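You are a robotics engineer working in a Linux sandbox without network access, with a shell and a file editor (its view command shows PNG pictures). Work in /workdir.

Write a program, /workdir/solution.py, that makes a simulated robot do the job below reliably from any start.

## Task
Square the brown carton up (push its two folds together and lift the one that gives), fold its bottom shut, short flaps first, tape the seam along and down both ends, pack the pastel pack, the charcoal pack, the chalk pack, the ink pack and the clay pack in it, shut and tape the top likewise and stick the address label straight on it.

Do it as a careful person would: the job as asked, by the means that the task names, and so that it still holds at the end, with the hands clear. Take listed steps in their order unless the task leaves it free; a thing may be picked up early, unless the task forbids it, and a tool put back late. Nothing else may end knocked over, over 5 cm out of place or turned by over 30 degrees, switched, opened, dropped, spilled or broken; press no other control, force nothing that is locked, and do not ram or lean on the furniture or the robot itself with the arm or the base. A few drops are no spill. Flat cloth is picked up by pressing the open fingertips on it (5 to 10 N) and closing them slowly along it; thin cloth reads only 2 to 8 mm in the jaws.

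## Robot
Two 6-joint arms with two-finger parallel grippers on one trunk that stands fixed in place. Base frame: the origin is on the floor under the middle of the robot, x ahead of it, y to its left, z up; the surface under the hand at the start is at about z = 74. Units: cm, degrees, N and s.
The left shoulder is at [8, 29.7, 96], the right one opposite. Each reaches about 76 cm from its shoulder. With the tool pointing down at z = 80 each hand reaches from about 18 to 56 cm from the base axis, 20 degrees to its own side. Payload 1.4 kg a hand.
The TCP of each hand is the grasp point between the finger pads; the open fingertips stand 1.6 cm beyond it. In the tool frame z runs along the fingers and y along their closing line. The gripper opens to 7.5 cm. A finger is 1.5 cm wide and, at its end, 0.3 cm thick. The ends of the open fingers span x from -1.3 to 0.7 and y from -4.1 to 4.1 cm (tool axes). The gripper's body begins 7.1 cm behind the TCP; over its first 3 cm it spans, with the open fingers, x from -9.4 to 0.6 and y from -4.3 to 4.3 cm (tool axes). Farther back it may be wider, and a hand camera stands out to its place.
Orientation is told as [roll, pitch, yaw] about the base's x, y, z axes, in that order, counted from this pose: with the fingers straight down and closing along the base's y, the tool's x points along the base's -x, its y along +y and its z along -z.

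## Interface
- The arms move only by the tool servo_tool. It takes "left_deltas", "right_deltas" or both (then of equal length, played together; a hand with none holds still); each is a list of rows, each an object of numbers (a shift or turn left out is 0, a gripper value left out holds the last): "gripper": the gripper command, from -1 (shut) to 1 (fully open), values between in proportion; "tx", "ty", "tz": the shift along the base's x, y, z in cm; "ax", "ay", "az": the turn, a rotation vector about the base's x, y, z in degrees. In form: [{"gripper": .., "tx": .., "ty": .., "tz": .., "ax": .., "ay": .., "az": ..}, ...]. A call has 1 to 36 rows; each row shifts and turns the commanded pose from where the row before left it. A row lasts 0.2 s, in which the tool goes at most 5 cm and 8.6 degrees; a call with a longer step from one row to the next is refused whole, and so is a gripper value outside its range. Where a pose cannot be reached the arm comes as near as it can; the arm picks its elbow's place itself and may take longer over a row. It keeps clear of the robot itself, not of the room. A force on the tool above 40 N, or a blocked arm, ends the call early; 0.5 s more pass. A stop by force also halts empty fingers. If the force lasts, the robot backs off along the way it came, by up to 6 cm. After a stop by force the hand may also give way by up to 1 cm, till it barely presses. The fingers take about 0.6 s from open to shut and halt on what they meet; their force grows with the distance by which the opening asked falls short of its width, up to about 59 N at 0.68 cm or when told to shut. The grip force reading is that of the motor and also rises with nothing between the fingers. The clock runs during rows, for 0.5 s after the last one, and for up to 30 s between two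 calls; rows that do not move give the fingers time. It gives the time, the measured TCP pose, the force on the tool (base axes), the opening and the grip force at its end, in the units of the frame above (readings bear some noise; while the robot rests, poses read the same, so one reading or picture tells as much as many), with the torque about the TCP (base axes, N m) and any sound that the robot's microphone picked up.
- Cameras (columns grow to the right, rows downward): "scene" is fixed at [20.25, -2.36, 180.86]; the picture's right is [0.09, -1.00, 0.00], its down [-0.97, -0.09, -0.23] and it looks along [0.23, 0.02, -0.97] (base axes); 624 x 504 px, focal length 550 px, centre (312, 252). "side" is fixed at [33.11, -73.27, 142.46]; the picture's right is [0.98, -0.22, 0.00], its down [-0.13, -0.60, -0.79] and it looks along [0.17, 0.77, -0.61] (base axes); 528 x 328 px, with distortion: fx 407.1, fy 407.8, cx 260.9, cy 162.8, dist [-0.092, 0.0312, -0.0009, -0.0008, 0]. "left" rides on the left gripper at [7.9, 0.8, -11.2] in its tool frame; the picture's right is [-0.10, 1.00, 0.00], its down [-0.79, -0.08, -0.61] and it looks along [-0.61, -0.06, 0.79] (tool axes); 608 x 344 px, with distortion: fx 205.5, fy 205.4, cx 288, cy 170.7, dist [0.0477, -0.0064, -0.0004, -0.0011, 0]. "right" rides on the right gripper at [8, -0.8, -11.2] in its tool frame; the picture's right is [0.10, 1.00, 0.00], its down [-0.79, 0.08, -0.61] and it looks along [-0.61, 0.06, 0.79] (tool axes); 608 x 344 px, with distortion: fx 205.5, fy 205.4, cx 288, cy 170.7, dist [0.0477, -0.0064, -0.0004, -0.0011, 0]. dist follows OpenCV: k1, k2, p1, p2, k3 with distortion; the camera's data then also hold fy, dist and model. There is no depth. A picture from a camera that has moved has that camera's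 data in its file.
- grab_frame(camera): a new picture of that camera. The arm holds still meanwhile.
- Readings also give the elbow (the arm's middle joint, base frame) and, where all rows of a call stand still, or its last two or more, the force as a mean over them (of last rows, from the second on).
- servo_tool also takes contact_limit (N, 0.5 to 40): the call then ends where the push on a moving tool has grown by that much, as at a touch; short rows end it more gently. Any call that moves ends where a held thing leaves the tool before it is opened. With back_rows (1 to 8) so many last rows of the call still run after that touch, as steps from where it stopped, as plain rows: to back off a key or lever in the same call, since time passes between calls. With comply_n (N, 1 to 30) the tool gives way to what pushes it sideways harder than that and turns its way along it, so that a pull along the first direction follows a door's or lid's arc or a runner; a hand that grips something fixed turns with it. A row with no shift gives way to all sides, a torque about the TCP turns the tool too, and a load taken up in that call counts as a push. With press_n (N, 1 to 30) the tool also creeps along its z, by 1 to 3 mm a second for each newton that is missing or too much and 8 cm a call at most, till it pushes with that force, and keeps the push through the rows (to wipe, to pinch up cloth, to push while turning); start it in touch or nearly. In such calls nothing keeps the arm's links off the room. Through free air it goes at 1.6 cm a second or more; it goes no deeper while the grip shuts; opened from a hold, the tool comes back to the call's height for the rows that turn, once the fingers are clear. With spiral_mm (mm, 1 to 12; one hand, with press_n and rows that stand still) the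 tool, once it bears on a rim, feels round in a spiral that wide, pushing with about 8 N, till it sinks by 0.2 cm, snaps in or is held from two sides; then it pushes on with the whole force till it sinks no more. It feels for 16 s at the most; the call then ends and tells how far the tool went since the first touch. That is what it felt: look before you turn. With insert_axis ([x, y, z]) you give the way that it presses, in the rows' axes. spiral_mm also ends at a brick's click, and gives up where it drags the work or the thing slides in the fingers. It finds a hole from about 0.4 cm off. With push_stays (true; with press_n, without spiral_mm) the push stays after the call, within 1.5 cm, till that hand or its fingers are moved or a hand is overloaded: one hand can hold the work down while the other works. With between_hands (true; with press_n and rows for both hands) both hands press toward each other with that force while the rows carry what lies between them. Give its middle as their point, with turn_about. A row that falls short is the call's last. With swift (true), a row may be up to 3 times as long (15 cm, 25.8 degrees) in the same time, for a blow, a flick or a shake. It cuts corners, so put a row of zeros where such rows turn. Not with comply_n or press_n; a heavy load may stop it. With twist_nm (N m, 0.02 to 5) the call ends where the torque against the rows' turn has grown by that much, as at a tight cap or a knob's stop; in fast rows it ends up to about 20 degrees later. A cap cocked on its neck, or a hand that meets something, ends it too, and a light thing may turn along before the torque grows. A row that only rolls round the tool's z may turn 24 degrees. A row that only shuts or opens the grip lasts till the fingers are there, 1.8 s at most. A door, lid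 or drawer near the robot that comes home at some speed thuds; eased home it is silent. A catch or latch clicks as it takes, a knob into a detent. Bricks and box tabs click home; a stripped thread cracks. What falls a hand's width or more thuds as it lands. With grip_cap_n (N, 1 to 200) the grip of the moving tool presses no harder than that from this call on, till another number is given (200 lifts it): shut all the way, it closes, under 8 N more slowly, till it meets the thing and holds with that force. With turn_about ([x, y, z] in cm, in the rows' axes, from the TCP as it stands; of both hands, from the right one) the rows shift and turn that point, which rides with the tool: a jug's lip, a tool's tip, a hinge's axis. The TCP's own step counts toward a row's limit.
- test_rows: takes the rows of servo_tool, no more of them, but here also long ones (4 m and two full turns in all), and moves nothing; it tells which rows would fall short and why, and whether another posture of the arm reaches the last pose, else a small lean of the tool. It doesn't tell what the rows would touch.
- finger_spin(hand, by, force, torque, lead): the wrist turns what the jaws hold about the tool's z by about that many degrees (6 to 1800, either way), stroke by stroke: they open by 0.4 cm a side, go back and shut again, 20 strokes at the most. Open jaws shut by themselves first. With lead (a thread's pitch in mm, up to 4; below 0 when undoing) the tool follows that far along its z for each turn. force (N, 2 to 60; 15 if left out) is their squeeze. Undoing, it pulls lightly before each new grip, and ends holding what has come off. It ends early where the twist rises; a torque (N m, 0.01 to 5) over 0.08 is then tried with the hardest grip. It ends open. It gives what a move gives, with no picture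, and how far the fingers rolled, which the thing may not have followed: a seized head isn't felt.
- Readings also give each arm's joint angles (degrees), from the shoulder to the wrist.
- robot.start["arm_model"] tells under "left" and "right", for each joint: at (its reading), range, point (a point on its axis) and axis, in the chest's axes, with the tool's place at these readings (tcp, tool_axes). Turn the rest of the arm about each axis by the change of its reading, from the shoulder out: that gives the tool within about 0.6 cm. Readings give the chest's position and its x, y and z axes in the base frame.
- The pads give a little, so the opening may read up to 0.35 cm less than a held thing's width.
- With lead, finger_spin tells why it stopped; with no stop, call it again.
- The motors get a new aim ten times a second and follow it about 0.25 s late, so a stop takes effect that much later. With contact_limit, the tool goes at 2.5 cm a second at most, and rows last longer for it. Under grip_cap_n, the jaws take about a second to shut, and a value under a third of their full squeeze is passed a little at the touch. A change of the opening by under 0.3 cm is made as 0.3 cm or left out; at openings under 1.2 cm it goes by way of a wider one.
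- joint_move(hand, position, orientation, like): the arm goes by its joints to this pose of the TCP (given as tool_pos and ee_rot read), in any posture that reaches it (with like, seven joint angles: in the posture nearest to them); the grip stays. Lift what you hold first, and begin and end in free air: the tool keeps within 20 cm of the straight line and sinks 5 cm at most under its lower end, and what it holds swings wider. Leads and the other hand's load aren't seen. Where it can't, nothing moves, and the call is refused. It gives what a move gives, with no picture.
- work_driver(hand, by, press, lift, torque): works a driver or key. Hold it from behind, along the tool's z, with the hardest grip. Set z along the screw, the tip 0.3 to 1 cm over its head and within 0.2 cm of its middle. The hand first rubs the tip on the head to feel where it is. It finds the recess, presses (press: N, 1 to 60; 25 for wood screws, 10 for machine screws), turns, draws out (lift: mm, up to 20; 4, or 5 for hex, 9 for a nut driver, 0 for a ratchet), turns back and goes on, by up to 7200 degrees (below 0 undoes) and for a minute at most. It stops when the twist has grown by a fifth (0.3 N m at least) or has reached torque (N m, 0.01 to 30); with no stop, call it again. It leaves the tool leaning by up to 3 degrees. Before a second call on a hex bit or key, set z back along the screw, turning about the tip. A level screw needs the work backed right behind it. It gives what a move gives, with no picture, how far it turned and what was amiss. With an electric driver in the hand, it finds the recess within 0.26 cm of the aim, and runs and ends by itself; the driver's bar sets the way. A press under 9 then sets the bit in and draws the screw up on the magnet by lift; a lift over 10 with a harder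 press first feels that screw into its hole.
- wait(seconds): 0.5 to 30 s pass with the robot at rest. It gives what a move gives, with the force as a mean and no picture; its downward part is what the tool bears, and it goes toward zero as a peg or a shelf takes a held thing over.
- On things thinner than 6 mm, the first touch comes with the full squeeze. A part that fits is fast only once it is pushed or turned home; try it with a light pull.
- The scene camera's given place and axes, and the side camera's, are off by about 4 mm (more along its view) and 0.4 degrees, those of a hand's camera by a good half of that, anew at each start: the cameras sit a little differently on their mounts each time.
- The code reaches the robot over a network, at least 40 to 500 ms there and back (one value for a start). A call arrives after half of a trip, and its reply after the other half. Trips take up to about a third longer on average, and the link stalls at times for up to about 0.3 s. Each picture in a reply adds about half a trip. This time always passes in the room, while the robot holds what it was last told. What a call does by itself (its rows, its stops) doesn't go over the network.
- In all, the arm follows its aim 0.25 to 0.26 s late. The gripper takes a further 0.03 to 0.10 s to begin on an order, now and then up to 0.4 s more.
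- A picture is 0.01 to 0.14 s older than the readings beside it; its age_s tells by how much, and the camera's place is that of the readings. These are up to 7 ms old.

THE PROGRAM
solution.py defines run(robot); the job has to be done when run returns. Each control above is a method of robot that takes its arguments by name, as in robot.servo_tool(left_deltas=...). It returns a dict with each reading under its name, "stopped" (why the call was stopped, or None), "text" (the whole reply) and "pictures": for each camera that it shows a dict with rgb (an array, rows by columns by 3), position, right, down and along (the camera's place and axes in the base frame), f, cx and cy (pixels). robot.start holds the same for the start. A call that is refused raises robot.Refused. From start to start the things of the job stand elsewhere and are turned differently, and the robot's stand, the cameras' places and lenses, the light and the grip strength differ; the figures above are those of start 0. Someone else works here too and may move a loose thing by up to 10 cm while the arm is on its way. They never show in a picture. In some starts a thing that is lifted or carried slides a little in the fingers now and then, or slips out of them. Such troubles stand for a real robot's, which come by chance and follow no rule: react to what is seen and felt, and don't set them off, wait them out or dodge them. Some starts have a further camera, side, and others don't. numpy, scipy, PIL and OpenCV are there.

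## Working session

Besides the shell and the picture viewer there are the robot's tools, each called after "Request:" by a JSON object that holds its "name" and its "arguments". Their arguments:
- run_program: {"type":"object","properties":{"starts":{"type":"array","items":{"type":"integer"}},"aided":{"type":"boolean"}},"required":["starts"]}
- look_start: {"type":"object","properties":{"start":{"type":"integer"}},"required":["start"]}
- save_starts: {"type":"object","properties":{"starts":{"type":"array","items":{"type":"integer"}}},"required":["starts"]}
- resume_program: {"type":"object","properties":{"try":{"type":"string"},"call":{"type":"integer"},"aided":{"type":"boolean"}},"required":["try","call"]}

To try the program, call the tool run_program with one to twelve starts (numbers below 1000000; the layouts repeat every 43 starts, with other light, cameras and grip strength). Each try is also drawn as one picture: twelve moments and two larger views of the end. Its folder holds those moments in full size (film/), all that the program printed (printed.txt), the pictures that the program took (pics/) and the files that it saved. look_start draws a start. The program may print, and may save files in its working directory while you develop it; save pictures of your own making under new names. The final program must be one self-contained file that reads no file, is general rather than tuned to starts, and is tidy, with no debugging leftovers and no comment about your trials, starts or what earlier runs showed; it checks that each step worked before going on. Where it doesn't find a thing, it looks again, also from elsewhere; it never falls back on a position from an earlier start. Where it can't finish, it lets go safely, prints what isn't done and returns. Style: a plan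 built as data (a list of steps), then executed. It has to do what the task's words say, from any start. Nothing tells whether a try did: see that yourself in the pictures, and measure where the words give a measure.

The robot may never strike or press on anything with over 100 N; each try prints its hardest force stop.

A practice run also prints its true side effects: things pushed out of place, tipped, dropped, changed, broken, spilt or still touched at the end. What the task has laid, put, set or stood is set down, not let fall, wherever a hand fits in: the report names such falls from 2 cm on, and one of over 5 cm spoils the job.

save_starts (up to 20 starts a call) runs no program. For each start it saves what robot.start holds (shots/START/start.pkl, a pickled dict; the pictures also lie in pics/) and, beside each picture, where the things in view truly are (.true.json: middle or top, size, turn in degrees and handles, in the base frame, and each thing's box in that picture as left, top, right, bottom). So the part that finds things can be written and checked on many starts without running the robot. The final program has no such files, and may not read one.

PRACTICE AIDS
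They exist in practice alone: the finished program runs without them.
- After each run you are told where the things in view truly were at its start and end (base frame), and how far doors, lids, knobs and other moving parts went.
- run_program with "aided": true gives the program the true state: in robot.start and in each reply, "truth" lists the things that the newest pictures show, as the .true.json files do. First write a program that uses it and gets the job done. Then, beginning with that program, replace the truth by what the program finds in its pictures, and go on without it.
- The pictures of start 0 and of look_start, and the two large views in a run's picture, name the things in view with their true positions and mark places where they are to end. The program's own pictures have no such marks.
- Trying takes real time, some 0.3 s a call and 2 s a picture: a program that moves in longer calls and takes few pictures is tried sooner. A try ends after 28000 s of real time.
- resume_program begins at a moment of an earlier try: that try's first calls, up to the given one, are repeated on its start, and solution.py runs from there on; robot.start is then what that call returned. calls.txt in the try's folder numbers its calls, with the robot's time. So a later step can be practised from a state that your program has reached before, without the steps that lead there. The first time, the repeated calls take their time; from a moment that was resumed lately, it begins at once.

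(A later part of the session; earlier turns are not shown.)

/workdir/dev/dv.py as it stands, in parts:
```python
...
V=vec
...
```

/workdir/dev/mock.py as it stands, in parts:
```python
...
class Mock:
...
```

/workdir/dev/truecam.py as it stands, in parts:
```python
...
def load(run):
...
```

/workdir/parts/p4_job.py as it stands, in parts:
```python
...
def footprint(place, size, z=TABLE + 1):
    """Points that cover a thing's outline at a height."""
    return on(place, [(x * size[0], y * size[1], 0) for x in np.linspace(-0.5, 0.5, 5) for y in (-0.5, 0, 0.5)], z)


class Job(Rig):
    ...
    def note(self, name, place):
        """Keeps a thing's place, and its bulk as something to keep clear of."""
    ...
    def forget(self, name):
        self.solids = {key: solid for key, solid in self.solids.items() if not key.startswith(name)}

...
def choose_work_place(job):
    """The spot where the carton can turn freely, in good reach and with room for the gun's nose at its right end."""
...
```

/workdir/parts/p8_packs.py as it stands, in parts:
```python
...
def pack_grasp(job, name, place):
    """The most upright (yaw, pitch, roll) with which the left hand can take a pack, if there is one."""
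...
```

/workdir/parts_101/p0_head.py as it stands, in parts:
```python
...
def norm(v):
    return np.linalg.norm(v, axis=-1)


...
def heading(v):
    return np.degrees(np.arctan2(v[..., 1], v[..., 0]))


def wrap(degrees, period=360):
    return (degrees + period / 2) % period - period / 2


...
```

```bash
cd /workdir; cat parts/p7_tape.py; cat dev/dv.py; cat dev/lg.sh; cat dev/ed.py
```

```text
# ---------------------------------------------------------------- the tape gun; a grasp is the hand's pose in the gun's axes

PLAIN = (vec(1.5, 0, -0.8), DOWN)
REVERSED = (vec(5, 0, -0.8), turn(Y, -25) @ np.diag([1.0, -1.0, -1.0]))
GUN_BALLS = np.array([(*ROLL, 5.5), (23.3, -3, 1.3, 1.8), (23.3, -3, -1.3, 1.8), (19.5, 0, 0, 2.7)] + [(x, 0, 0, 1.5) for x in (-5, -2, 1, 4)])


def gun_grip(place, grasp, up=0):
    return compose((at_height(place, GUN_Z + up), turn(Z, place[2])), grasp)


def in_hand(grasp, points):
    return (points - grasp[0]) @ grasp[1]


def carrying(pose, grasp, weight=4.5, force=0 * Z):
    """The aim that makes up for the gun's weight and pushes its roller with a force."""
    loads = ((GUN_WEIGHT_AT, weight * Z), (ROLLER, force))
    q = sum(inverse("right", *pushing("right", pose, in_hand(grasp, spot), load))[0] for spot, load in loads) - inverse("right", *pose)[0]
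    return forward("right", np.clip(q, JOINT_LOW + 1, JOINT_HIGH - 1))[:2]


def take_gun(job, grasp):
    job.find("gun")
    for _ in range(3):
        known = job.places["gun"]
        job.travel("right", gun_grip(known, grasp, 6), width=6, hold=2)
        if not job.seek(job.view("right"), "gun"):
            job.seek(job.view(), "gun")
        if norm((job.places["gun"] - known)[:2]) < 2.5:
            break
    over, pose = (gun_grip(job.places["gun"], grasp, up) for up in (4, 0))
    if margin("right", over, pose) < 0:
        over, pose = (gun_grip((*job.places["gun"][:2], known[2]), grasp, up) for up in (4, 0))
    job.line("right", over, hold=1)
    job.settle("right", over[0], 0.3, 1)
    job.shift("right", -4 * Z, speed=1.5, hold=1)
    job.settle("right", pose[0], 0.25)
    job.grip("right", 0, grip_cap_n=200)
    dbg(job, "gun taken", job.width("right"), "truth")
    if not 1.7 < job.width("right") < 2.7:
        raise Failed("the fingers missed the gun's handle")
    job.forget("gun")
    job.grasp = grasp
    job.hold("right", "gun", np.c_[in_hand(grasp, GUN_BALLS[:, :3]), GUN_BALLS[:, 3]])
    job.line("right", *[carrying(shifted(pose, up * Z), grasp) for up in (2.5, 7)], speed=1.5)
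    dbg(job, "lifted", "gun")


def put_gun(job, place):
    job.travel("right", carrying(gun_grip(place, job.grasp, 7), job.grasp))
    job.line("right", carrying(gun_grip(place, job.grasp, 2.5), job.grasp), speed=1.5)
    job.line("right", gun_grip(place, job.grasp, 0.2), speed=0.6, hold=1)
    job.grip("right", 6)
    job.hold("right", None)
    job.note("gun", place)
    job.line("right", gun_grip(place, job.grasp, 7))


def choose_gun_place(job):
    """A place beside the work where the gun lies turned so far that the hand can take it either way round."""
    def cost(place):
        centres = on(place, GUN_BALLS[:, :3], GUN_Z)
        gap = min((block_distance(job.solids[name], centres) - GUN_BALLS[:, 3]).min() for name in ("cloth", "feeder"))
        gap = min(gap, (norm(centres[:, :2] - job.work) - GUN_BALLS[:, 3]).min() - 16, centres[0, 0] - job.front - 4, place[0] - job.front,
                  *[(block_distance(solid, centres) - GUN_BALLS[:, 3]).min() - 2.5 for solid in (job.solids["carton"], lying)])
        return 0.1 * norm((place - job.places["gun home"]) * (1, 1, 0.3)) + 3 * max(0, 3 - gap)

    def strain(place):
        rooms = [job.room("right", [gun_grip(place, grasp, up) for up in (0, 8)], 6, ("table", "gun")) for grasp in (PLAIN, REVERSED)]
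        return sum(0.5 * max(0, 14 - joints) + 3 * max(0, 1.5 - gap) for joints, gap in rooms)

    best, least, lying = None, np.inf, block(lying_spot(job) - 6 * Y, (12.5, 12, 16))
    places = [vec(x, y, yaw) for x in range(20, 54, 2) for y in range(-52, -24, 2) for yaw in range(25, 95, 7)]
    for value, place in sorted(((cost(place), place) for place in places), key=lambda item: item[0]):
        if value < least and value + strain(place) < least:
            best, least = place, value + strain(place)
    dbg(job, "gun place", best, least, cost(best))
    return best


def turn_gun(job):
    """Lays the gun so that the hand can take it the way that taping needs."""
    job.places["gun rest"] = choose_gun_place(job)
    take_gun(job, PLAIN)
    put_gun(job, job.places["gun rest"])


def return_gun(job):
    home = job.places["gun home"]
    take_gun(job, PLAIN)
    put_gun(job, home)
    job.park("right")
    error = job.find("gun") - home
    if norm(error[:2]) > 3 or abs(wrap(error[2])) > 15:
        raise Failed("the gun is not back at its place")


def seam_pose(job, up, s=7.8):
    along = axes(job.places["carton"])[0]
    return placing(FACE, at_height(job.places["carton"], job.crease + LID + up) + s * along, frame(-sin(40) * along - cos(40) * Z, along))


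def hold_seam(job):
    """Presses both long flaps flat with the open fingers of the left hand."""
    for _ in range(3):
        job.travel("left", seam_pose(job, 8), width=OPEN, hold=1)
        if not job.moved("carton"):
            break
    job.line("left", seam_pose(job, 4.5), hold=1)
    job.settle("left", seam_pose(job, 4.5)[0])
    correction = 0 * Z
    for up, force, width in ((3, 5, OPEN), (2, 9, OPEN), (1, 13, OPEN), (0.3, 17, OPEN), (0, 17, 6.2), (0, 17, 5)):
        job.line("left", pushing("left", shifted(seam_pose(job, up), correction), FACE, -force * Z), width=width, speed=1)
        error = job.pose("left")[0] - seam_pose(job, up)[0]
        correction -= 0.6 * error * (1, 1, 0)
        dbg(job, "seam", error @ np.array([*axes(job.places["carton"]), Z]).T, "truth")
        if norm(error[:2]) > 2.5 or error[2] < -2:
            raise Failed("the fingers slid off the long flaps")
    brown, count = job.view().share([footprint(job.places["carton"], (6, 9), job.crease + LID)], "brown")
    dbg(job, "lid", 100 * brown, count)
    if error[2] > 1.5 or min(job.flaps.values()) < 90 and count > 100 and brown < 0.94:
        raise Failed("a long flap stayed open")


class Roller:
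    """Guides the gun's roller in the plane of the seam: s along it from the carton's middle, up from the lid."""

    def __init__(self, job):
        self.job, self.aside = job, 0
        self.origin = at_height(job.places["carton"], job.crease + LID)
        self.along, self.across = axes(job.places["carton"])

    def aim(self, s, up, tilt, ahead=0, lift=0):
        point = self.origin + s * self.along + up * Z + self.aside * self.across
        gun = placing(ROLLER, point, frame(-self.across, -cos(tilt) * self.along - sin(tilt) * Z))
        return carrying(compose(gun, REVERSED), REVERSED, 2.5, ahead * self.along + lift * Z)

    def go(self, *steps, speed=0.8):
        """Goes through steps of (s, up, the gun's tilt, force ahead, force up), and tells where the roller is."""
        self.job.line("right", *[self.aim(*step) for step in steps], speed=speed, spin=4)
        at = self.job.spot("right", in_hand(REVERSED, ROLLER)) - self.origin
        self.aside = np.clip(self.aside - 0.5 * at @ self.across, -2.5, 2.5)
        dbg(self.job, "roller", vec(*steps[-1]), vec(at @ self.along, at[2], at @ self.across), "roller")
        return at @ self.along, at[2]


def tape_up_first_end(job, roller):
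    job.travel("right", roller.aim(-17.5, -2.5, 70), hold=2)
    low = -8.7 - roller.go((-17, -2.5, 70))[1]
    wall, up = roller.go((-16, low, 70), (-12.6, low, 70, 3), (-12.6, low, 70, 7))
    for height in np.arange(up + 2, 5, 1.2):
        s, up = roller.go((wall, height, 70, 5 if up < -2.5 else 3.5, 3))
        if s > wall + 1:
            break
    roller.go((wall + 2.2, 1.2, 68, 0, -1), (wall + 2.2, 1.2, 68, 0, -5))
    for s in np.linspace(wall + 2.2, -4.5, 4)[1:]:
        if roller.go((s, 1.2, 66, 0.5, -5))[0] < s - 3:
            raise Failed("the roller did not get over the first edge")


def anchor_pose(job, up, aside=2.5):
    return placing(TIP, on(job.places["carton"], (-3, -aside, 0.4 + up), job.crease + LID), leaning(268, 62, -60))


def tape_down_second_end(job, roller):
    job.line("left", seam_pose(job, 0.3), seam_pose(job, 3, 10), seam_pose(job, 4, 15), speed=1.5)
    job.shift("left", vec(3, 14, 0))
    for s in (-1, 2.5, 6):
        roller.go((s, 1.2, 60 - 2 * s, 0.5, -5))
    job.travel("left", anchor_pose(job, 3), width=0, hold=1)
    job.settle("left", anchor_pose(job, 3)[0], 0.3, 1)
    job.line("left", anchor_pose(job, 0), pushing("left", anchor_pose(job, 0), TIP, -18 * Z), speed=0.9)
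    edge, level = roller.go((7, 1.2, 38, 0, -5))
    for goal in np.arange(7.8, 17, 0.8):
        s, up = roller.go((goal, 1.2, 38, 0, -5))
        if up < level - 1:
            break
        edge = s
    for up in (-0.7, 0, 0.7):
        if roller.go((edge + 1.6, level + up, 38))[1] > level - 2.8:
            break
    for up, force in ((-2.1, 4), (-2.1, 9), (-3.5, 10), (-5.2, 10), (-6.8, 10)):
        if roller.go((edge + 0.9, level + up, 38, -force))[1] > level - 0.8:
            raise Failed("the roller slipped back over the edge")
    roller.go((edge + 0.9, -5.5, 55, -7))
    roller.go((edge + 2.5, -5, 57))
    dbg(job, "cut", "truth")
    job.line("left", anchor_pose(job, 0), anchor_pose(job, 3, 6), speed=2)
    dbg(job, "anchor off", "truth")
    job.travel("left", ASIDE)
    dbg(job, "aside", "truth")
    roller.go((edge + 3, 4, 50), (edge - 3, 8, 45), speed=2)
    dbg(job, "gun off", "truth")


def tape(job):
    take_gun(job, REVERSED)
    job.find("carton")
    hold_seam(job)
    flaps, job.flaps = job.flaps, dict.fromkeys(FLAPS, 90)
    job.note("carton", job.places["carton"])
    job.moved("carton")
    roller = Roller(job)
    try:
        tape_up_first_end(job, roller)
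    except Failed:
        job.flaps = flaps
        raise
    tape_down_second_end(job, roller)
    put_gun(job, job.places["gun rest"])
    job.find("carton")


def contrast(view, centre, along, across):
    """How far the colour of a spot differs from the card on both sides of it; nothing is known of a hidden spot."""
    tones = []
    for aside in (0, -5, 5):
        seen = view.outline([centre + aside * across + np.array([(0.6 * a * along + b * across) for a in (-1, 1) for b in (-1, 1)])]) > 0
        seen &= view.colours != HIDDEN
        tones.append(np.log(np.median(view.rgb[seen], 0) + 4) if seen.sum() > 5 else np.full(3, np.nan))
    return norm(tones[0] - (tones[1] + tones[2]) / 2)


def check_tape(job):
    """Looks along the seam, and with the hands' cameras down both ends."""
    place, clamp = job.find("carton"), Clamp(job, job.crease + 2, 56, 0, 0)
    (along, across), top, found = axes(place), at_height(place, job.crease + LID), {}
    for hand, side in SIDE.items():
        job.travel(hand, clamp.pose(hand, place, 4), width=0, hold=1)
        view = job.view(hand)
        found[f"{hand} end"] = [contrast(view, top + side * HALF_LONG * along - down * Z, Z, across) for down in (1.8, 3, 4.2)]
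        dbg(job, hand, vec(*[100 * contrast(view, top + side * HALF_LONG * along - down * Z, Z, across) for down in range(1, 10)]).round())
    view = job.view()
    found["seam"] = [contrast(view, top + s * along, along, across) for s in range(-9, 10, 2)]
    dbg(job, "tape", 100 * vec(*found["seam"]))
    for name, contrasts in found.items():
        if np.any(np.array(contrasts) < 0.1):
            raise Failed(f"the tape does not cover the {name}", back=3)
"""dev layer: loads the parts into one namespace, adds logging, truth and checkpoints"""
import glob, pickle, os, sys, time
for _f in sorted(glob.glob('/workdir/parts/p*.py')): exec(compile(open(_f).read(),_f,'exec'),globals())
np.set_printoptions(precision=2,suppress=True,linewidth=220)
V=vec
class DRig(Job):
    def __init__(s,robot,n=0):
        Job.__init__(s,robot); s.n=n; s.truth={}; s.k=0; s.heed(robot.start); s.log=[]; s.tag=''
    def __getstate__(s): return {k:v for k,v in s.__dict__.items() if k!='robot'}
    def heed(s,r):
        for t in r.get('truth') or []: s.truth[t['name']]=t
        if r.get('pictures'):
            s.last={t['name']:t for t in r.get('truth') or []}; s.aided=bool(s.truth)
            if 'scene' in r['pictures'] and s.last:
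                c,yaw,_,_=true_carton(s,s.last)
                if c is not None and yaw==yaw: s.true_box=V(*c[:2],yaw)
    def call(s,control,**kw):
        s.n+=1; r=Rig.call(s,control,**kw); s.heed(r)
        for l in r.get('text','').split('\n'):
            if any(w in l.lower() for w in ('sound','heard','micro')): print('   SOUND [%d]'%s.n,l[:200])
        if control=='servo_tool' and 'out of reach' in r['text']: print('   !! [%d]'%s.n,[l[:200] for l in r['text'].split('\n') if 'out of reach' in l])
        elif r.get('stopped') and 'contact_limit' not in kw:
            print('   !! [%d]'%s.n,r['stopped'][:110])
            for h in SIDE: s.show(h)
        return r
    def route(s,h,goal,width,ignore):
        w=Rig.route(s,h,goal,width,ignore); q=np.array([np.interp(np.linspace(0,3,31),range(4),j) for j in w.T]).T; c=s.clearance(h,q,width,ignore)
        if c[3:-3].min()<2: print('   route',h,'[%d] clearance'%s.n,c[::3].round(1))
        return w
    def show(s,h,tag=''):
        p,R=s.pose(h); q,m=inverse(h,*s.aim[h])
        print(f"[{s.n}] {tag} {h[0]} t{s.reading['clock']} p{p.round(1)} e{(p-s.aim[h][0]).round(1)} r{turn_between(s.aim[h][1],R).round(0)} m{m:.0f} F{s.force(h)} w{s.width(h)}")
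    def pic(s,cam,name=''):
        r=s.call('grab_frame',camera=cam); P=r['pictures'][cam]; s.k+=1; name=f'p{s.k:03d}_{name}_{cam}'
        cv2.imwrite(name+'.png',P['rgb'][:,:,::-1])
        pickle.dump(dict(P=P,r={k:v for k,v in s.reading.items() if k not in('pictures','arm_model')},truth=r.get('truth'),aim=dict(s.aim),errors=s.errors,places=dict(s.places),n=s.n),open(name+'.pkl','wb'))
        return P
    def picture(s,camera): return s.pic(camera,s.tag)
    def save(s,name,extra=None):
        pickle.dump((s,extra),open(f'ck_{name}.pkl','wb')); print('CHECKPOINT',name,'call',s.n,'t',s.reading['clock'])
    def box(s,tag='',cam='scene'):
        r=s.call('grab_frame',camera=cam); T={t['name']:t for t in r['truth']}
        W={k:V(*T[n]['centre']) for k,n in (('f','brown carton'),('b','brown carton back wall'),('l','brown carton left wall'),('r','brown carton right wall')) if n in T}
        ax=[T[n]['axis'] for n in T if n.endswith('wall')]
        fl=' '.join('%s%s%d'%(k[13],k.split()[3][0],round(t['now'])) for k,t in sorted(T.items()) if k.endswith('flap') and abs(t['now'])>1.5)
        c=(W['f']+W['b'])/2 if 'f' in W and 'b' in W else (W['l']+W['r'])/2 if 'l' in W and 'r' in W else None
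        yaw=T['brown carton']['yaw']%180 if 'brown carton' in T else None
        if tag is not None: print(tag,'c',None if c is None else c.round(1),'yaw',yaw,'axis',ax[:1],'shear',s.truth['brown carton left wall']['now'],fl,'F',s.force('left').round(),s.force('right').round())
        return c,yaw
    def world(s):
        for k,t in s.truth.items():
            if k.endswith('pack') or k in('red tape gun','label feeder'):
                s.solids[k.split()[-2] if 'gun' not in k else 'gun']=block(t['centre'],V(*t['size'])/2,turn(Z,t['yaw']))
def old(robot,path):
    sys.path.insert(0,'/workdir/dev'); o=pickle.load(open('/workdir/runs/'+path,'rb'))
    s=DRig.__new__(DRig); s.robot=type('R',(),{'start':o.r}); Rig.__init__(s,s.robot); s.robot=robot; s.aim=dict(o.cmd); s.n=o.n; s.truth=o.truth; s.k=0; return s
def resume(robot,path):
    s,extra=pickle.load(open('/workdir/runs/'+path,'rb')); s.robot=robot; s.k=0; s.__dict__.setdefault('held',dict.fromkeys(SIDE)); return s,extra
import contextlib, traceback
@contextlib.contextmanager
def logged():
    with open('log.txt','w',buffering=1) as f, contextlib.redirect_stdout(f):
        try: yield
        except Exception: traceback.print_exc(file=f)
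def true_place(g,k):
    t=g.truth.get({'label':'address label','gun':'red tape gun','flat':'brown carton'}.get(k,k+' pack'))
    if t is None: return None
    if k=='gun': return V(*t['handles'][0][:2],t['yaw'])
    if k=='flat': return V(*(V(*t['centre'])+7.5*V(cos(t['yaw']),sin(t['yaw']),0))[:2],t['yaw']+180)
    return V(*t['centre'][:2],t['yaw']+90)
def err(g,k,p=None):
    t=true_place(g,k); p=g.places.get(k) if p is None else p
    return None if t is None or p is None else V(*(p-t)[:2],wrap(p[2]-t[2],180)).round(1)
def true_carton(g,T):
    W={k:V(*T[n]['centre']) for k,n in (('f','brown carton'),('b','brown carton back wall'),('l','brown carton left wall'),('r','brown carton right wall')) if n in T}
    c=(W['f']+W['b'])/2 if 'f' in W and 'b' in W else (W['l']+W['r'])/2 if 'l' in W and 'r' in W else None
    sh=g.truth.get('brown carton left wall',{}).get('now',90); yaw=T['brown carton']['yaw']%180 if 'brown carton' in T else np.nan
    fl=' '.join('%s%s%d'%(k[13],k.split()[3][0],round(t['now'])) for k,t in sorted(T.items()) if k.endswith('flap') and abs(t['now'])>2.5)
    return c,yaw,sh,fl
class Stop(BaseException): pass
def go(g,first=0,until=99,patience=99):
    g.until,g.patience,g.troubles=until,patience,0
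    try: print("UNDONE",execute(g,first))
    except Stop: pass
def fmt(a): return '%.1f'%a if isinstance(a,(float,np.floating)) else str(a.round(1)) if isinstance(a,np.ndarray) else str([fmt(x) for x in a]).replace("'",'') if isinstance(a,(list,tuple)) else str(a)
def dbg(g,*a):
    if not isinstance(g,DRig): return
    if a[0]=='step': g.tag='s%02d'%a[1]; print('=====',a[1],PLAN[a[1]][0]); return
    if a[0]=='done':
        g.save('%02d'%a[1])
        if a[1]>=getattr(g,'until',99): raise Stop()
        return
    if a[0]=='trouble':
        t=traceback.extract_tb(sys.exc_info()[2]); print('TROUBLE [%d]'%g.n,type(sys.exc_info()[1]).__name__,' > '.join('%s:%d'%(f.name,f.lineno) for f in t[1:])); g.troubles=getattr(g,'troubles',0)+1
        if g.troubles>getattr(g,'patience',99): print(sys.exc_info()[1]); raise Stop()
        return
    key=a[-1] if isinstance(a[-1],str) and a[-1] in('truth','roller','pack','label','gun') and len(a)>1 else None; s=' '.join(fmt(x) for x in (a[:-1] if key else a)); x=''
    try:
        if a[0] in('seek','seek near') and a[2] is not None:
            if a[1] in('carton','tube'):
                c,yaw,sh,fl=true_carton(g,g.last)
                if c is not None: x='err %s shear %d %s'%(fmt(V(*(a[2][:2]-c[:2]),wrap(a[2][2]-yaw,180))),sh,fl)
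            elif a[1] in('label','gun','flat',*PACKS): x='err %s'%err(g,a[1],a[2])
        if key and g.aided:
            g.call('grab_frame',camera='right' if key in('roller','gun') else 'scene'); T=g.last
            if key=='truth': c,yaw,sh,fl=true_carton(g,T); x='| c %s yaw %.0f shear %.0f %s'%(fmt(c),yaw,sh,fl)
            if key=='roller' and 'red tape gun' in T:
                p=g.true_box; t,B=axes(p); G=T['red tape gun']; H=V(*G['handles'][0])-V(*p[:2],g.crease+LID); d=V(*G['centre'])-V(*G['handles'][0])
                z=complex(d@t,d[2]); z=z/abs(z)*np.sqrt(max(9.51**2-(d@B)**2,1))*np.exp(1j*np.radians(18.9))*23.76/9.51
                x='| true '+fmt(V(H@t+z.real,H[2]+z.imag,H@B+2.5*d@B,np.degrees(np.angle(-z))-8.47))
            if key=='gun':
                G=T['red tape gun']; P=compose(g.pose('right'),undo(g.grasp)); H=(V(*G['handles'][0])-P[0])@P[1]; C=(V(*G['centre'])-P[0])@P[1]; x='| handle %s centre-handle %s'%(fmt(H),fmt(C-H))
            if key in('pack','label'):
                if key=='pack': g.call('grab_frame',camera='left')
                t=g.truth[a[1]+' pack' if key=='pack' else 'address label']; p=g.true_box; A,B=axes(p); d=V(*t['centre'])-V(*p[:2],0)
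                x='| s %.1f b %.1f z %s yaw %d tilt %d'%(d@A,d@B,t['foot_top_z'],wrap(t['yaw']+90-p[2],180),t['tilt'])
        if key=='roller': x+=' F '+fmt(g.force('right'))
    except Exception as e: x='?'+repr(e)
    print('[%d t%d]'%(g.n,g.reading['clock']),s,x)
del run
def run_plan(g,first=0,last=99):
    """dev executor: no retries, a checkpoint after each step"""
    for i,(words,step,*args) in list(enumerate(PLAN))[first:last+1]:
        g.tag='s%02d'%i; print('=====',i,words); step(g,*args); g.save('%02d'%i)
def auto(robot,run,ck):
    return resume(robot,'%s_%s/ck_%02d.pkl'%(run,os.path.basename(os.getcwd()).split('_')[1],ck))[0]
#!/bin/bash
# lg.sh run [from-step] [to-step]
for d in /workdir/runs/$1*; do echo "--- $(basename $d)"; sed -n "/===== ${2:-[0-9]*} /,/===== ${3:-99} /p" $d/log.txt | grep -v -E "^ +(File|\^|~|try|g=|raise|g\.tag|route|return|job\.|self\.)|CHECK|Traceback" | sed -E 's/ +/ /g; s/\[ /[/g' | cut -c1-${W:-150}; done
def sub(f,a,b,c=1):
    import glob
    p=glob.glob('/workdir/parts/%s*.py'%f[:2])[0]; s=open(p).read(); assert s.count(a)>=1,(f,a); open(p,'w').write(s.replace(a,b) if c==0 else s.replace(a,b,c))
```

```bash
cd /workdir; cat dev/mock2.py; dev/lg.sh 107 15
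```

```text
"""kinematic dry run of the whole plan on the saved layouts: least joint margin, gap to solids and to the other arm per step"""
import dv, inspect
from mock import *
L=pickle.load(open('/workdir/dev/layouts.pkl','rb'))
dv.pushing=lambda h,pose,spot,f: pose
dv.contrast=lambda *a: 1.
dv.find_pack=lambda *a: None; dv.find_label=lambda *a: None
class FV:
    def share(s,*a): return 1,100
class MJob(dv.Job):
    def view(s,camera='scene'): return FV()
    def seek(s,view,name):
        p=s.places[name]
        if name in('tube','carton') and len(p)==3: p=np.r_[p,90]
        s.note(name,p); return True
    def seek_near(s,name): return 0
    def spot(s,h,spot):
        p=dv.Job.spot(s,h,spot); f=inspect.stack()[1].function
        if f=='feel': return p+0.3*Z*np.sign(s.crease+6-p[2])*0
        if f=='tip' and p[2]>83: p=p-2*Y
        if f=='go' and (p-V(*s.work,0))@axes(s.places['carton'])[0]>10.5 and p[2]>s.crease: p=p-3*Z
        if f=='go' and (p-V(*s.work,0))@axes(s.places['carton'])[0]<-12 and p[2]>s.crease+1: p=p+2*axes(s.places['carton'])[0]
        return p
    def grip(s,h,width,**k):
        f=inspect.stack()[1]; s.robot.held[h]=0
        if width==0: s.robot.held[h]={'stand_up':.3,'hold_flap':.3,'take_gun':2.2,'take_label':0}.get(f.function) if f.function!='seize' else PACKS[f.frame.f_locals['name']][1][1]
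        dv.Job.grip(s,h,width,**k)
    def play(s,paths,widths=None,hold=0,**k):
        fn=[f.function for f in inspect.stack()[1:7] if f.function not in('line','follow','shift','settle','grip','go','carry_ends','press','squeeze')]; fn=fn[0] if fn[0]!='travel' else fn[1]+'>'
        n=max(len(p) for p in paths.values()); Q={}
        for h in SIDE:
            P=paths.get(h,[s.aim[h]]); P=P+P[-1:]*(n-len(P)); Q[h]=inverse(h,np.array([p[0] for p in P]),np.array([p[1] for p in P]))
        W={h:(widths or {}).get(h,s.width(h)) for h in SIDE}
        B={h:arm_balls(h,Q[h][0],hand_balls(W[h])) for h in SIDE}
        s.rec('arm',fn,(norm(B['left'][0][:,:,None]-B['right'][0][:,None])-B['left'][1][:,None]-B['right'][1]).min())
        for h in paths:
            s.rec('m'+h[0],fn,Q[h][1].min())
            for name,so in s.solids.items():
                if name in('table','carton') or name.startswith('gun') and fn in('take_gun','put_gun') or name in PACKS and fn in('seize','drag') or name=='feeder' and fn=='take_label': continue
                c,r=arm_balls(h,Q[h][0],np.vstack([hand_balls(W[h]),s.load[h]])); s.rec(name,fn,(block_distance(so,c)-r).min())
        try: return dv.Job.play(s,paths,widths,hold,**k)
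        except dv.Failed:
            for h in paths: s.robot.P[h]=s.aim[h]=paths[h][-1]
            s.reading=s.robot.reply()
    def rec(s,k,fn,v):
        if v<{'arm':1.0 if fn in('nothing',) else 3.5,'ml':1,'mr':1}.get(k,0): key=fn+':'+k.rstrip(' 0126'); s.bad[key]=min(s.bad.get(key,9),round(float(v),1))
def dry(n,first=3,last=99,verbose=False):
    m=Mock(n); g=MJob(m); g.bad={}; g.front,so,P=L[n]; g.solids.update(so); g.forget('things')
    for k,p in P.items(): g.note(k,p.copy())
    g.places['gun home'],g.work=g.places['gun'],dv.choose_work_place(g); g.park(*SIDE); out='%d f%.0f W%s'%(n,g.front,g.work.astype(int))
    for i,(words,step,*args) in list(enumerate(dv.PLAN))[first:last+1]:
        g.bad={}; t=m.t
        try: step(g,*args)
        except dv.Failed as e: g.bad['FAIL']=str(e)[:50]; g.load=dict.fromkeys(SIDE,NO_LOAD)
        if step is dv.pack: g.forget(args[0])
        if verbose: print(i,words,round(m.t-t),g.bad)
        if g.bad: out+=' |%d '%i+' '.join('%s %s'%kv for kv in g.bad.items())
    print(out,'t%d'%m.t,flush=True); return g
if __name__=='__main__':
    a=sys.argv[1:]; last=int(os.environ.get('LAST',99))
    for n in map(int,a): dry(n,last=last,verbose=len(a)==1)
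--- 107_start10
===== 15 turn it over
[349 t582] seek carton [43.5 0.3 88.7 88. ] err [-0. 0.1 -1.3] shear 87 bb90 fb90 lb92 rb96
[352 t591] seek carton [43.5 0.3 88.6 87.7] err [-0. 0.1 -1.4] shear 87 bb90 fb90 lb92 rb96
[361 t606] hung | c [42. 3. 85.7] yaw 88 shear 88 lb91 rb93
[364 t612] seek carton [40.3 3.2 88.8 92.1] err [-0.3 0.1 0.8] shear 87 lb90 rb93
===== 16 pack the pastel pack
[365 t612] seek pastel None 
[368 t621] seek pastel [45.5 28. 49.2] err [-0. 0. 0.2]
[369 t621] seek carton [40.3 3.2 88.8 92.7] err [-0.2 0.1 0.8] shear 87 fb90 rb93
[371 t628] seek near pastel [45.3 27.6 50.4] err [-0.2 -0.4 1.4]
[379 t637] seized pastel [50.4, 0, 0] 5.6 0.0 | s 25.1 b 4.1 z [74.0, 76.4] yaw -39 tilt 0
[382 t647] seek carton None 
[389 t656] stowed pastel 0.7 [-2.3 0.1 5.3] | s -0.4 b 2.9 z [74.7, 78.1] yaw 1 tilt 10
[393 t664] seek carton [40.4 3.2 88.9 92.7] err [-0.2 0.1 0.9] shear 87 bb90 fb90 rb90
[396 t664] berth pastel [-0. 2.9] | s -0.3 b 2.6 z [74.7, 77.1] yaw 2 tilt 0
===== 17 pack the charcoal pack
[397 t664] seek charcoal None 
[399 t671] seek charcoal [39.4 36.7 180.3] err [0.1 0.2 -1.7]
[400 t671] seek carton [40.4 3.1 88.8 92.7] err [-0.2 0.1 0.8] shear 87 fb90 rb90
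[402 t678] seek near charcoal [39. 36.6 183.3] err [-0.3 0.1 1.3]
[408 t685] seized charcoal [363.3, 0, 0] 4.0 0.1 | s 33.7 b -2.5 z [74.0, 76.2] yaw -86 tilt 0
[411 t693] seek carton None 
[418 t703] stowed charcoal 0.6 [-0.8 1.1 1.8] | s -0.6 b -2.8 z [75.3, 78.0] yaw -2 tilt 6
[422 t711] seek carton [39.6 2.7 91.5 92.1] err [-0.3 -0. 0.5] shear 87 bb90 fb90 rb90
[425 t711] berth charcoal [-0.5 -2.6] | s -0.6 b -2.8 z [74.7, 76.9] yaw -2 tilt 0
===== 18 pack the chalk pack
[426 t711] seek chalk [70.9 8.4 46.4] err [-0. 0.1 0.4]
[427 t711] seek carton [39.7 2.7 91.9 92.6] err [-0.2 -0. 0.9] shear 87 bb90 fb90 rb90
[429 t719] seek near chalk [71.5 8.5 406.1] err [0.6 0.2 0.1]
[433 t733] dragged chalk [70.9 8.4 46.4] [-19. 13.6 0. ] 47.0 
[434 t733] seek near chalk None 
[435 t733] seek chalk None 
[437 t739] seek chalk None 
[439 t743] seek chalk None 
[441 t746] seek chalk None 
[443 t749] seek chalk None 
TROUBLE [443] Failed pack:164 > seize:82 > drag:64 > seek_near:127 > find:118
the chalk is nowhere to be seen
```

```bash
cd /workdir/dev; python3 -c "
import pickle,numpy as np
L=pickle.load(open('layouts.pkl','rb'))
print(type(L), len(L))
k=list(L)[0] if isinstance(L,dict) else 0
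print(L[k])
"; ls /workdir/runs/107_start10 | head -80
```

```text
<class 'dict'> 40
(np.float64(27.597049436353583), {'wall': (array([ 50.        ,  48.25522844, 110.        ]), array([[1., 0., 0.],
       [0., 1., 0.],
       [0., 0., 1.]]), array([90.,  5., 60.])), 'board': (array([77.62521191, 15.26936225, 95.        ]), array([[ 0.9982509 , -0.05911976,  0.        ],
       [ 0.05911976,  0.9982509 ,  0.        ],
       [ 0.        ,  0.        ,  1.        ]]), array([ 5., 30., 21.])), 'cloth': (array([ 54.18103837, -52.12958533,  76.        ]), array([[1., 0., 0.],
       [0., 1., 0.],
       [0., 0., 1.]]), array([9.36234677, 8.70311773, 3.        ]))}, {'flat': array([ 42.44176116,  -3.99138932, 109.        ]), 'label': array([ 71.5, -22.8, -29. ]), 'gun': array([ 36.10133367, -36.27298591,  -1.8288015 ]), 'pastel': array([39.6, 21.8, 94. ]), 'charcoal': array([43.1, 32.9, -8. ]), 'chalk': array([ 54.7,  28.4, 166. ]), 'ink': array([ 65.8,  21.6, -14. ]), 'clay': array([ 65. ,  12.6, 168. ])})
calls.txt
ck_13.pkl
ck_14.pkl
ck_15.pkl
ck_16.pkl
ck_17.pkl
film
film.png
log.txt
p001_s13_scene.pkl
p001_s13_scene.png
p002_s13_scene.pkl
p002_s13_scene.png
p003_s13_scene.pkl
p003_s13_scene.png
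p004_s13_scene.pkl
p004_s13_scene.png
p005_s13_scene.pkl
p005_s13_scene.png
p006_s14_scene.pkl
p006_s14_scene.png
p007_s14_left.pkl
p007_s14_left.png
p008_s14_right.pkl
p008_s14_right.png
p009_s14_scene.pkl
p009_s14_scene.png
p010_s15_scene.pkl
p010_s15_scene.png
p011_s15_scene.pkl
p011_s15_scene.png
p012_s15_scene.pkl
p012_s15_scene.png
p013_s16_scene.pkl
p013_s16_scene.png
p014_s16_scene.pkl
p014_s16_scene.png
p015_s16_scene.pkl
p015_s16_scene.png
p016_s16_left.pkl
p016_s16_left.png
p017_s16_left.pkl
p017_s16_left.png
p018_s16_scene.pkl
p018_s16_scene.png
p019_s16_scene.pkl
p019_s16_scene.png
p020_s16_scene.pkl
p020_s16_scene.png
p021_s17_scene.pkl
p021_s17_scene.png
p022_s17_scene.pkl
p022_s17_scene.png
p023_s17_scene.pkl
p023_s17_scene.png
p024_s17_left.pkl
p024_s17_left.png
p025_s17_left.pkl
p025_s17_left.png
p026_s17_scene.pkl
p026_s17_scene.png
p027_s17_scene.pkl
p027_s17_scene.png
p028_s17_scene.pkl
p028_s17_scene.png
p029_s18_scene.pkl
p029_s18_scene.png
p030_s18_scene.pkl
p030_s18_scene.png
p031_s18_left.pkl
p031_s18_left.png
p032_s18_left.pkl
p032_s18_left.png
p033_s18_scene.pkl
p033_s18_scene.png
p034_s18_scene.pkl
p034_s18_scene.png
p035_s18_left.pkl
p035_s18_left.png
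p036_s18_left.pkl
```

```bash
cd /workdir/dev; export OMP_NUM_THREADS=1; cat > packstat.py <<'E'
import dv
from mock import *
L=pickle.load(open('layouts.pkl','rb'))
nd=0
for n in range(40):
    m=Mock(n); g=dv.Job(m); g.front,so,P=L[n]; g.solids.update(so); g.forget('things')
    for k,p in P.items(): g.note(k,p.copy())
    g.work=dv.choose_work_place(g); g.crease=UPRIGHT; g.note('carton',V(*g.work,90))
    out=''
    for k in PACKS:
        p=P[k]; d=p[:2]-(6,30); gr=dv.pack_grasp(g,k,p); near=norm(footprint(p,PACKS[k][1])[:,:2]-g.work).min()
        out+=' %s(%2d,%2d r%2d a%3d)%s%s'%(k[:3],p[0],p[1],norm(d),wrap(p[2]-heading(d),180),'*' if gr is None else ' ','!' if near<12.5 else ' '); nd+=gr is None
        g.forget(k)
    print('%2d f%2d'%(n,g.front),out)
print(nd)
E
python3 packstat.py
```

```text
 0 f27  pas(39,21 r34 a-72)   cha(43,32 r37 a-12)   cha(54,28 r48 a-12)   ink(65,21 r60 a -6)*  cla(65,12 r61 a  4)* 
 1 f22  pas(41,23 r36 a-61)   cha(30,28 r24 a 44)   cha(58, 2 r59 a-22)*  ink(55,37 r49 a 21)   cla(51,22 r46 a 84)  
 2 f17  pas(27,27 r21 a-33)   cha(26,37 r21 a-17)   cha(54,11 r51 a-81)   ink(40,32 r34 a 39)   cla(53,24 r48 a 30)  
 3 f17  pas(26,25 r20 a-15)   cha(29,36 r24 a-82)   cha(45,37 r39 a-16)   ink(60,21 r55 a-87)   cla(48,24 r43 a 76)  
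 4 f21  pas(35,23 r30 a 85)   cha(31,35 r25 a-48)   cha(58,35 r52 a-55)*  ink(47,28 r41 a-57)   cla(60,21 r54 a-47)  
 5 f18  pas(22,23 r17 a-60)   cha(30,22 r25 a-76)   cha(53,28 r47 a 20)   ink(53, 7 r52 a-14)*! cla(53,19 r48 a 22)  
 6 f23  pas(29,34 r24 a-33)   cha(45,36 r40 a-55)   cha(44,25 r38 a-12)   ink(55,30 r49 a-75)   cla(58,20 r53 a-29)  
 7 f22  pas(32,24 r27 a -5)   cha(49,24 r43 a-77)   cha(62,28 r56 a 85)*  ink(41,35 r35 a 51)   cla(61,14 r57 a 80)* 
 8 f18  pas(28,24 r22 a 12)   cha(24,35 r18 a 86)   cha(41,24 r35 a 50)   ink(42,35 r36 a 27)   cla(54,28 r48 a-73)  
 9 f22  pas(32,29 r26 a 21)   cha(29,38 r25 a  0)*  cha(44,30 r38 a-23)   ink(66,26 r60 a -5)*  cla(62,10 r59 a 85)* 
10 f33  pas(45,27 r39 a 52)   cha(39,36 r33 a -9)   cha(70, 8 r68 a 64)*  ink(67,23 r62 a 72)*  cla(72,36 r66 a -4)* 
11 f22  pas(31,28 r25 a 79)   cha(62,36 r56 a 30)*  cha(42,31 r36 a-26)   ink(37,42 r34 a-12)   cla(58,21 r53 a 35)  
12 f33  pas(56,25 r50 a-72)   cha(41,28 r35 a 41)   cha(64,12 r61 a 37)*  ink(65,30 r59 a-83)*  cla(54,35 r48 a 60)  
13 f23  pas(34,27 r28 a 21)   cha(39,39 r35 a-19)*  cha(44,21 r39 a 11)   ink(49,31 r43 a  2)   cla(61,36 r55 a -4)* 
14 f22  pas(41,34 r36 a 79)   cha(29,36 r24 a 64)   cha(49,24 r44 a 80)   ink(63,35 r58 a-79)*  cla(57,13 r54 a  4)* 
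15 f22  pas(34,22 r29 a-31)   cha(39,37 r34 a 82)   cha(60,36 r54 a-81)   ink(61,24 r55 a-64)   cla(63,12 r59 a 43)* 
16 f32  pas(38,22 r33 a 30)   cha(44,35 r38 a-10)   cha(48,22 r43 a 88)   ink(53,36 r48 a 64)   cla(74,21 r68 a 83)* 
17 f22  pas(37,30 r31 a 65)   cha(27,33 r22 a 72)   cha(61, 5 r60 a 66)*  ink(47,33 r41 a-77)   cla(56,34 r50 a 36)  
18 f17  pas(24,32 r18 a 89)   cha(31,45 r29 a-88)   cha(41,44 r38 a 82)   ink(50,41 r45 a-88)   cla(54,33 r48 a -1)  
19 f22  pas(40,33 r34 a 82)   cha(28,35 r23 a-15)   cha(59,11 r56 a 36)*  ink(50,31 r44 a-28)   cla(63,25 r57 a 50)* 
20 f32  pas(42,30 r36 a  5)   cha(50,42 r46 a 54)   cha(57,30 r51 a 29)   ink(71,13 r67 a-61)*  cla(71,38 r65 a-64)* 
21 f22  pas(39,40 r34 a 23)   cha(63,44 r58 a-75)*  cha(62, 6 r61 a-71)*  ink(52,45 r49 a 14)   cla(61,30 r55 a  5)* 
22 f18  pas(24,23 r19 a 60)   cha(53,21 r48 a 73)   cha(35,27 r29 a  2)   ink(48,38 r43 a 46)*  cla(52, 4 r52 a-67)*!
23 f23  pas(33,28 r27 a  3)   cha(30,37 r25 a-34)   cha(60,14 r56 a-28)*  ink(51,23 r46 a 18)   cla(57,33 r51 a-74)  
24 f18  pas(33,34 r27 a-70)   cha(45,42 r41 a -8)   cha(56,30 r50 a-22)   ink(57,40 r52 a -7)   cla(54,18 r49 a  9)  
25 f23  pas(43,26 r37 a-69)   cha(41,35 r35 a-15)   cha(56,12 r52 a-73)   ink(32,20 r28 a-83)   cla(56,29 r50 a -2)  
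26 f33  pas(45,23 r40 a-79)   cha(48,34 r42 a 26)   cha(60,27 r54 a 40)   ink(71,18 r66 a 18)*  cla(72, 8 r69 a 18)* 
27 f18  pas(32,25 r26 a  3)   cha(43,24 r37 a 87)   cha(56, 0 r59 a -6)*! ink(51,27 r45 a-14)   cla(39,35 r33 a-81)  
28 f33  pas(48,22 r43 a 52)   cha(40,35 r34 a-78)   cha(68, 7 r66 a-20)*  ink(61,37 r55 a 83)*  cla(71,19 r66 a 73)* 
29 f22  pas(29,23 r24 a-79)   cha(43,35 r38 a-13)   cha(39,26 r33 a-58)   ink(62,13 r58 a 64)   cla(61,28 r55 a 69)  
30 f22  pas(59, 5 r59 a 84)*  cha(28,28 r22 a 88)   cha(43,20 r38 a  4)   ink(38,38 r33 a 31)*  cla(58,18 r54 a 17)  
31 f28  pas(40,23 r35 a 76)   cha(33,37 r28 a 17)   cha(68,10 r65 a-10)*  ink(44,40 r39 a-22)*  cla(55,36 r50 a 32)  
32 f22  pas(31,23 r26 a-77)   cha(35,36 r30 a  4)   cha(56,15 r52 a 34)   ink(46,36 r40 a 66)   cla(49,25 r43 a-38)  
33 f22  pas(47,31 r41 a-34)   cha(35,31 r29 a 75)   cha(63,10 r61 a-44)*  ink(44,42 r40 a-34)   cla(64,23 r58 a-57)* 
34 f17  pas(26,27 r21 a-45)   cha(32,42 r29 a 34)   cha(41,33 r36 a-79)   ink(22,38 r18 a -1)   cla(53,36 r48 a-52)  
35 f18  pas(38,23 r33 a 80)   cha(29,35 r23 a-15)   cha(58,10 r55 a -6)*  ink(41,38 r36 a-33)   cla(57, 1 r58 a 16)* 
36 f17  pas(23,30 r17 a-13)   cha(34,36 r29 a 79)   cha(56, 0 r58 a 39)*! ink(57,35 r51 a 65)   cla(55,18 r50 a-30)  
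37 f15  pas(30,26 r24 a-47)   cha(23,39 r19 a -9)*  cha(46,-1 r51 a-77)*! ink(43,35 r38 a-51)   cla(44,25 r39 a-21)  
38 f23  pas(35,24 r30 a-61)   cha(40,37 r35 a-78)*  cha(59,13 r55 a-62)   ink(52,38 r47 a-37)   cla(53,26 r47 a-65)  
39 f22  pas(41,26 r35 a-81)   cha(30,37 r25 a-11)   cha(55,13 r51 a 48)*  ink(63,33 r57 a -5)*  cla(63, 2 r63 a 40)* 
54
```

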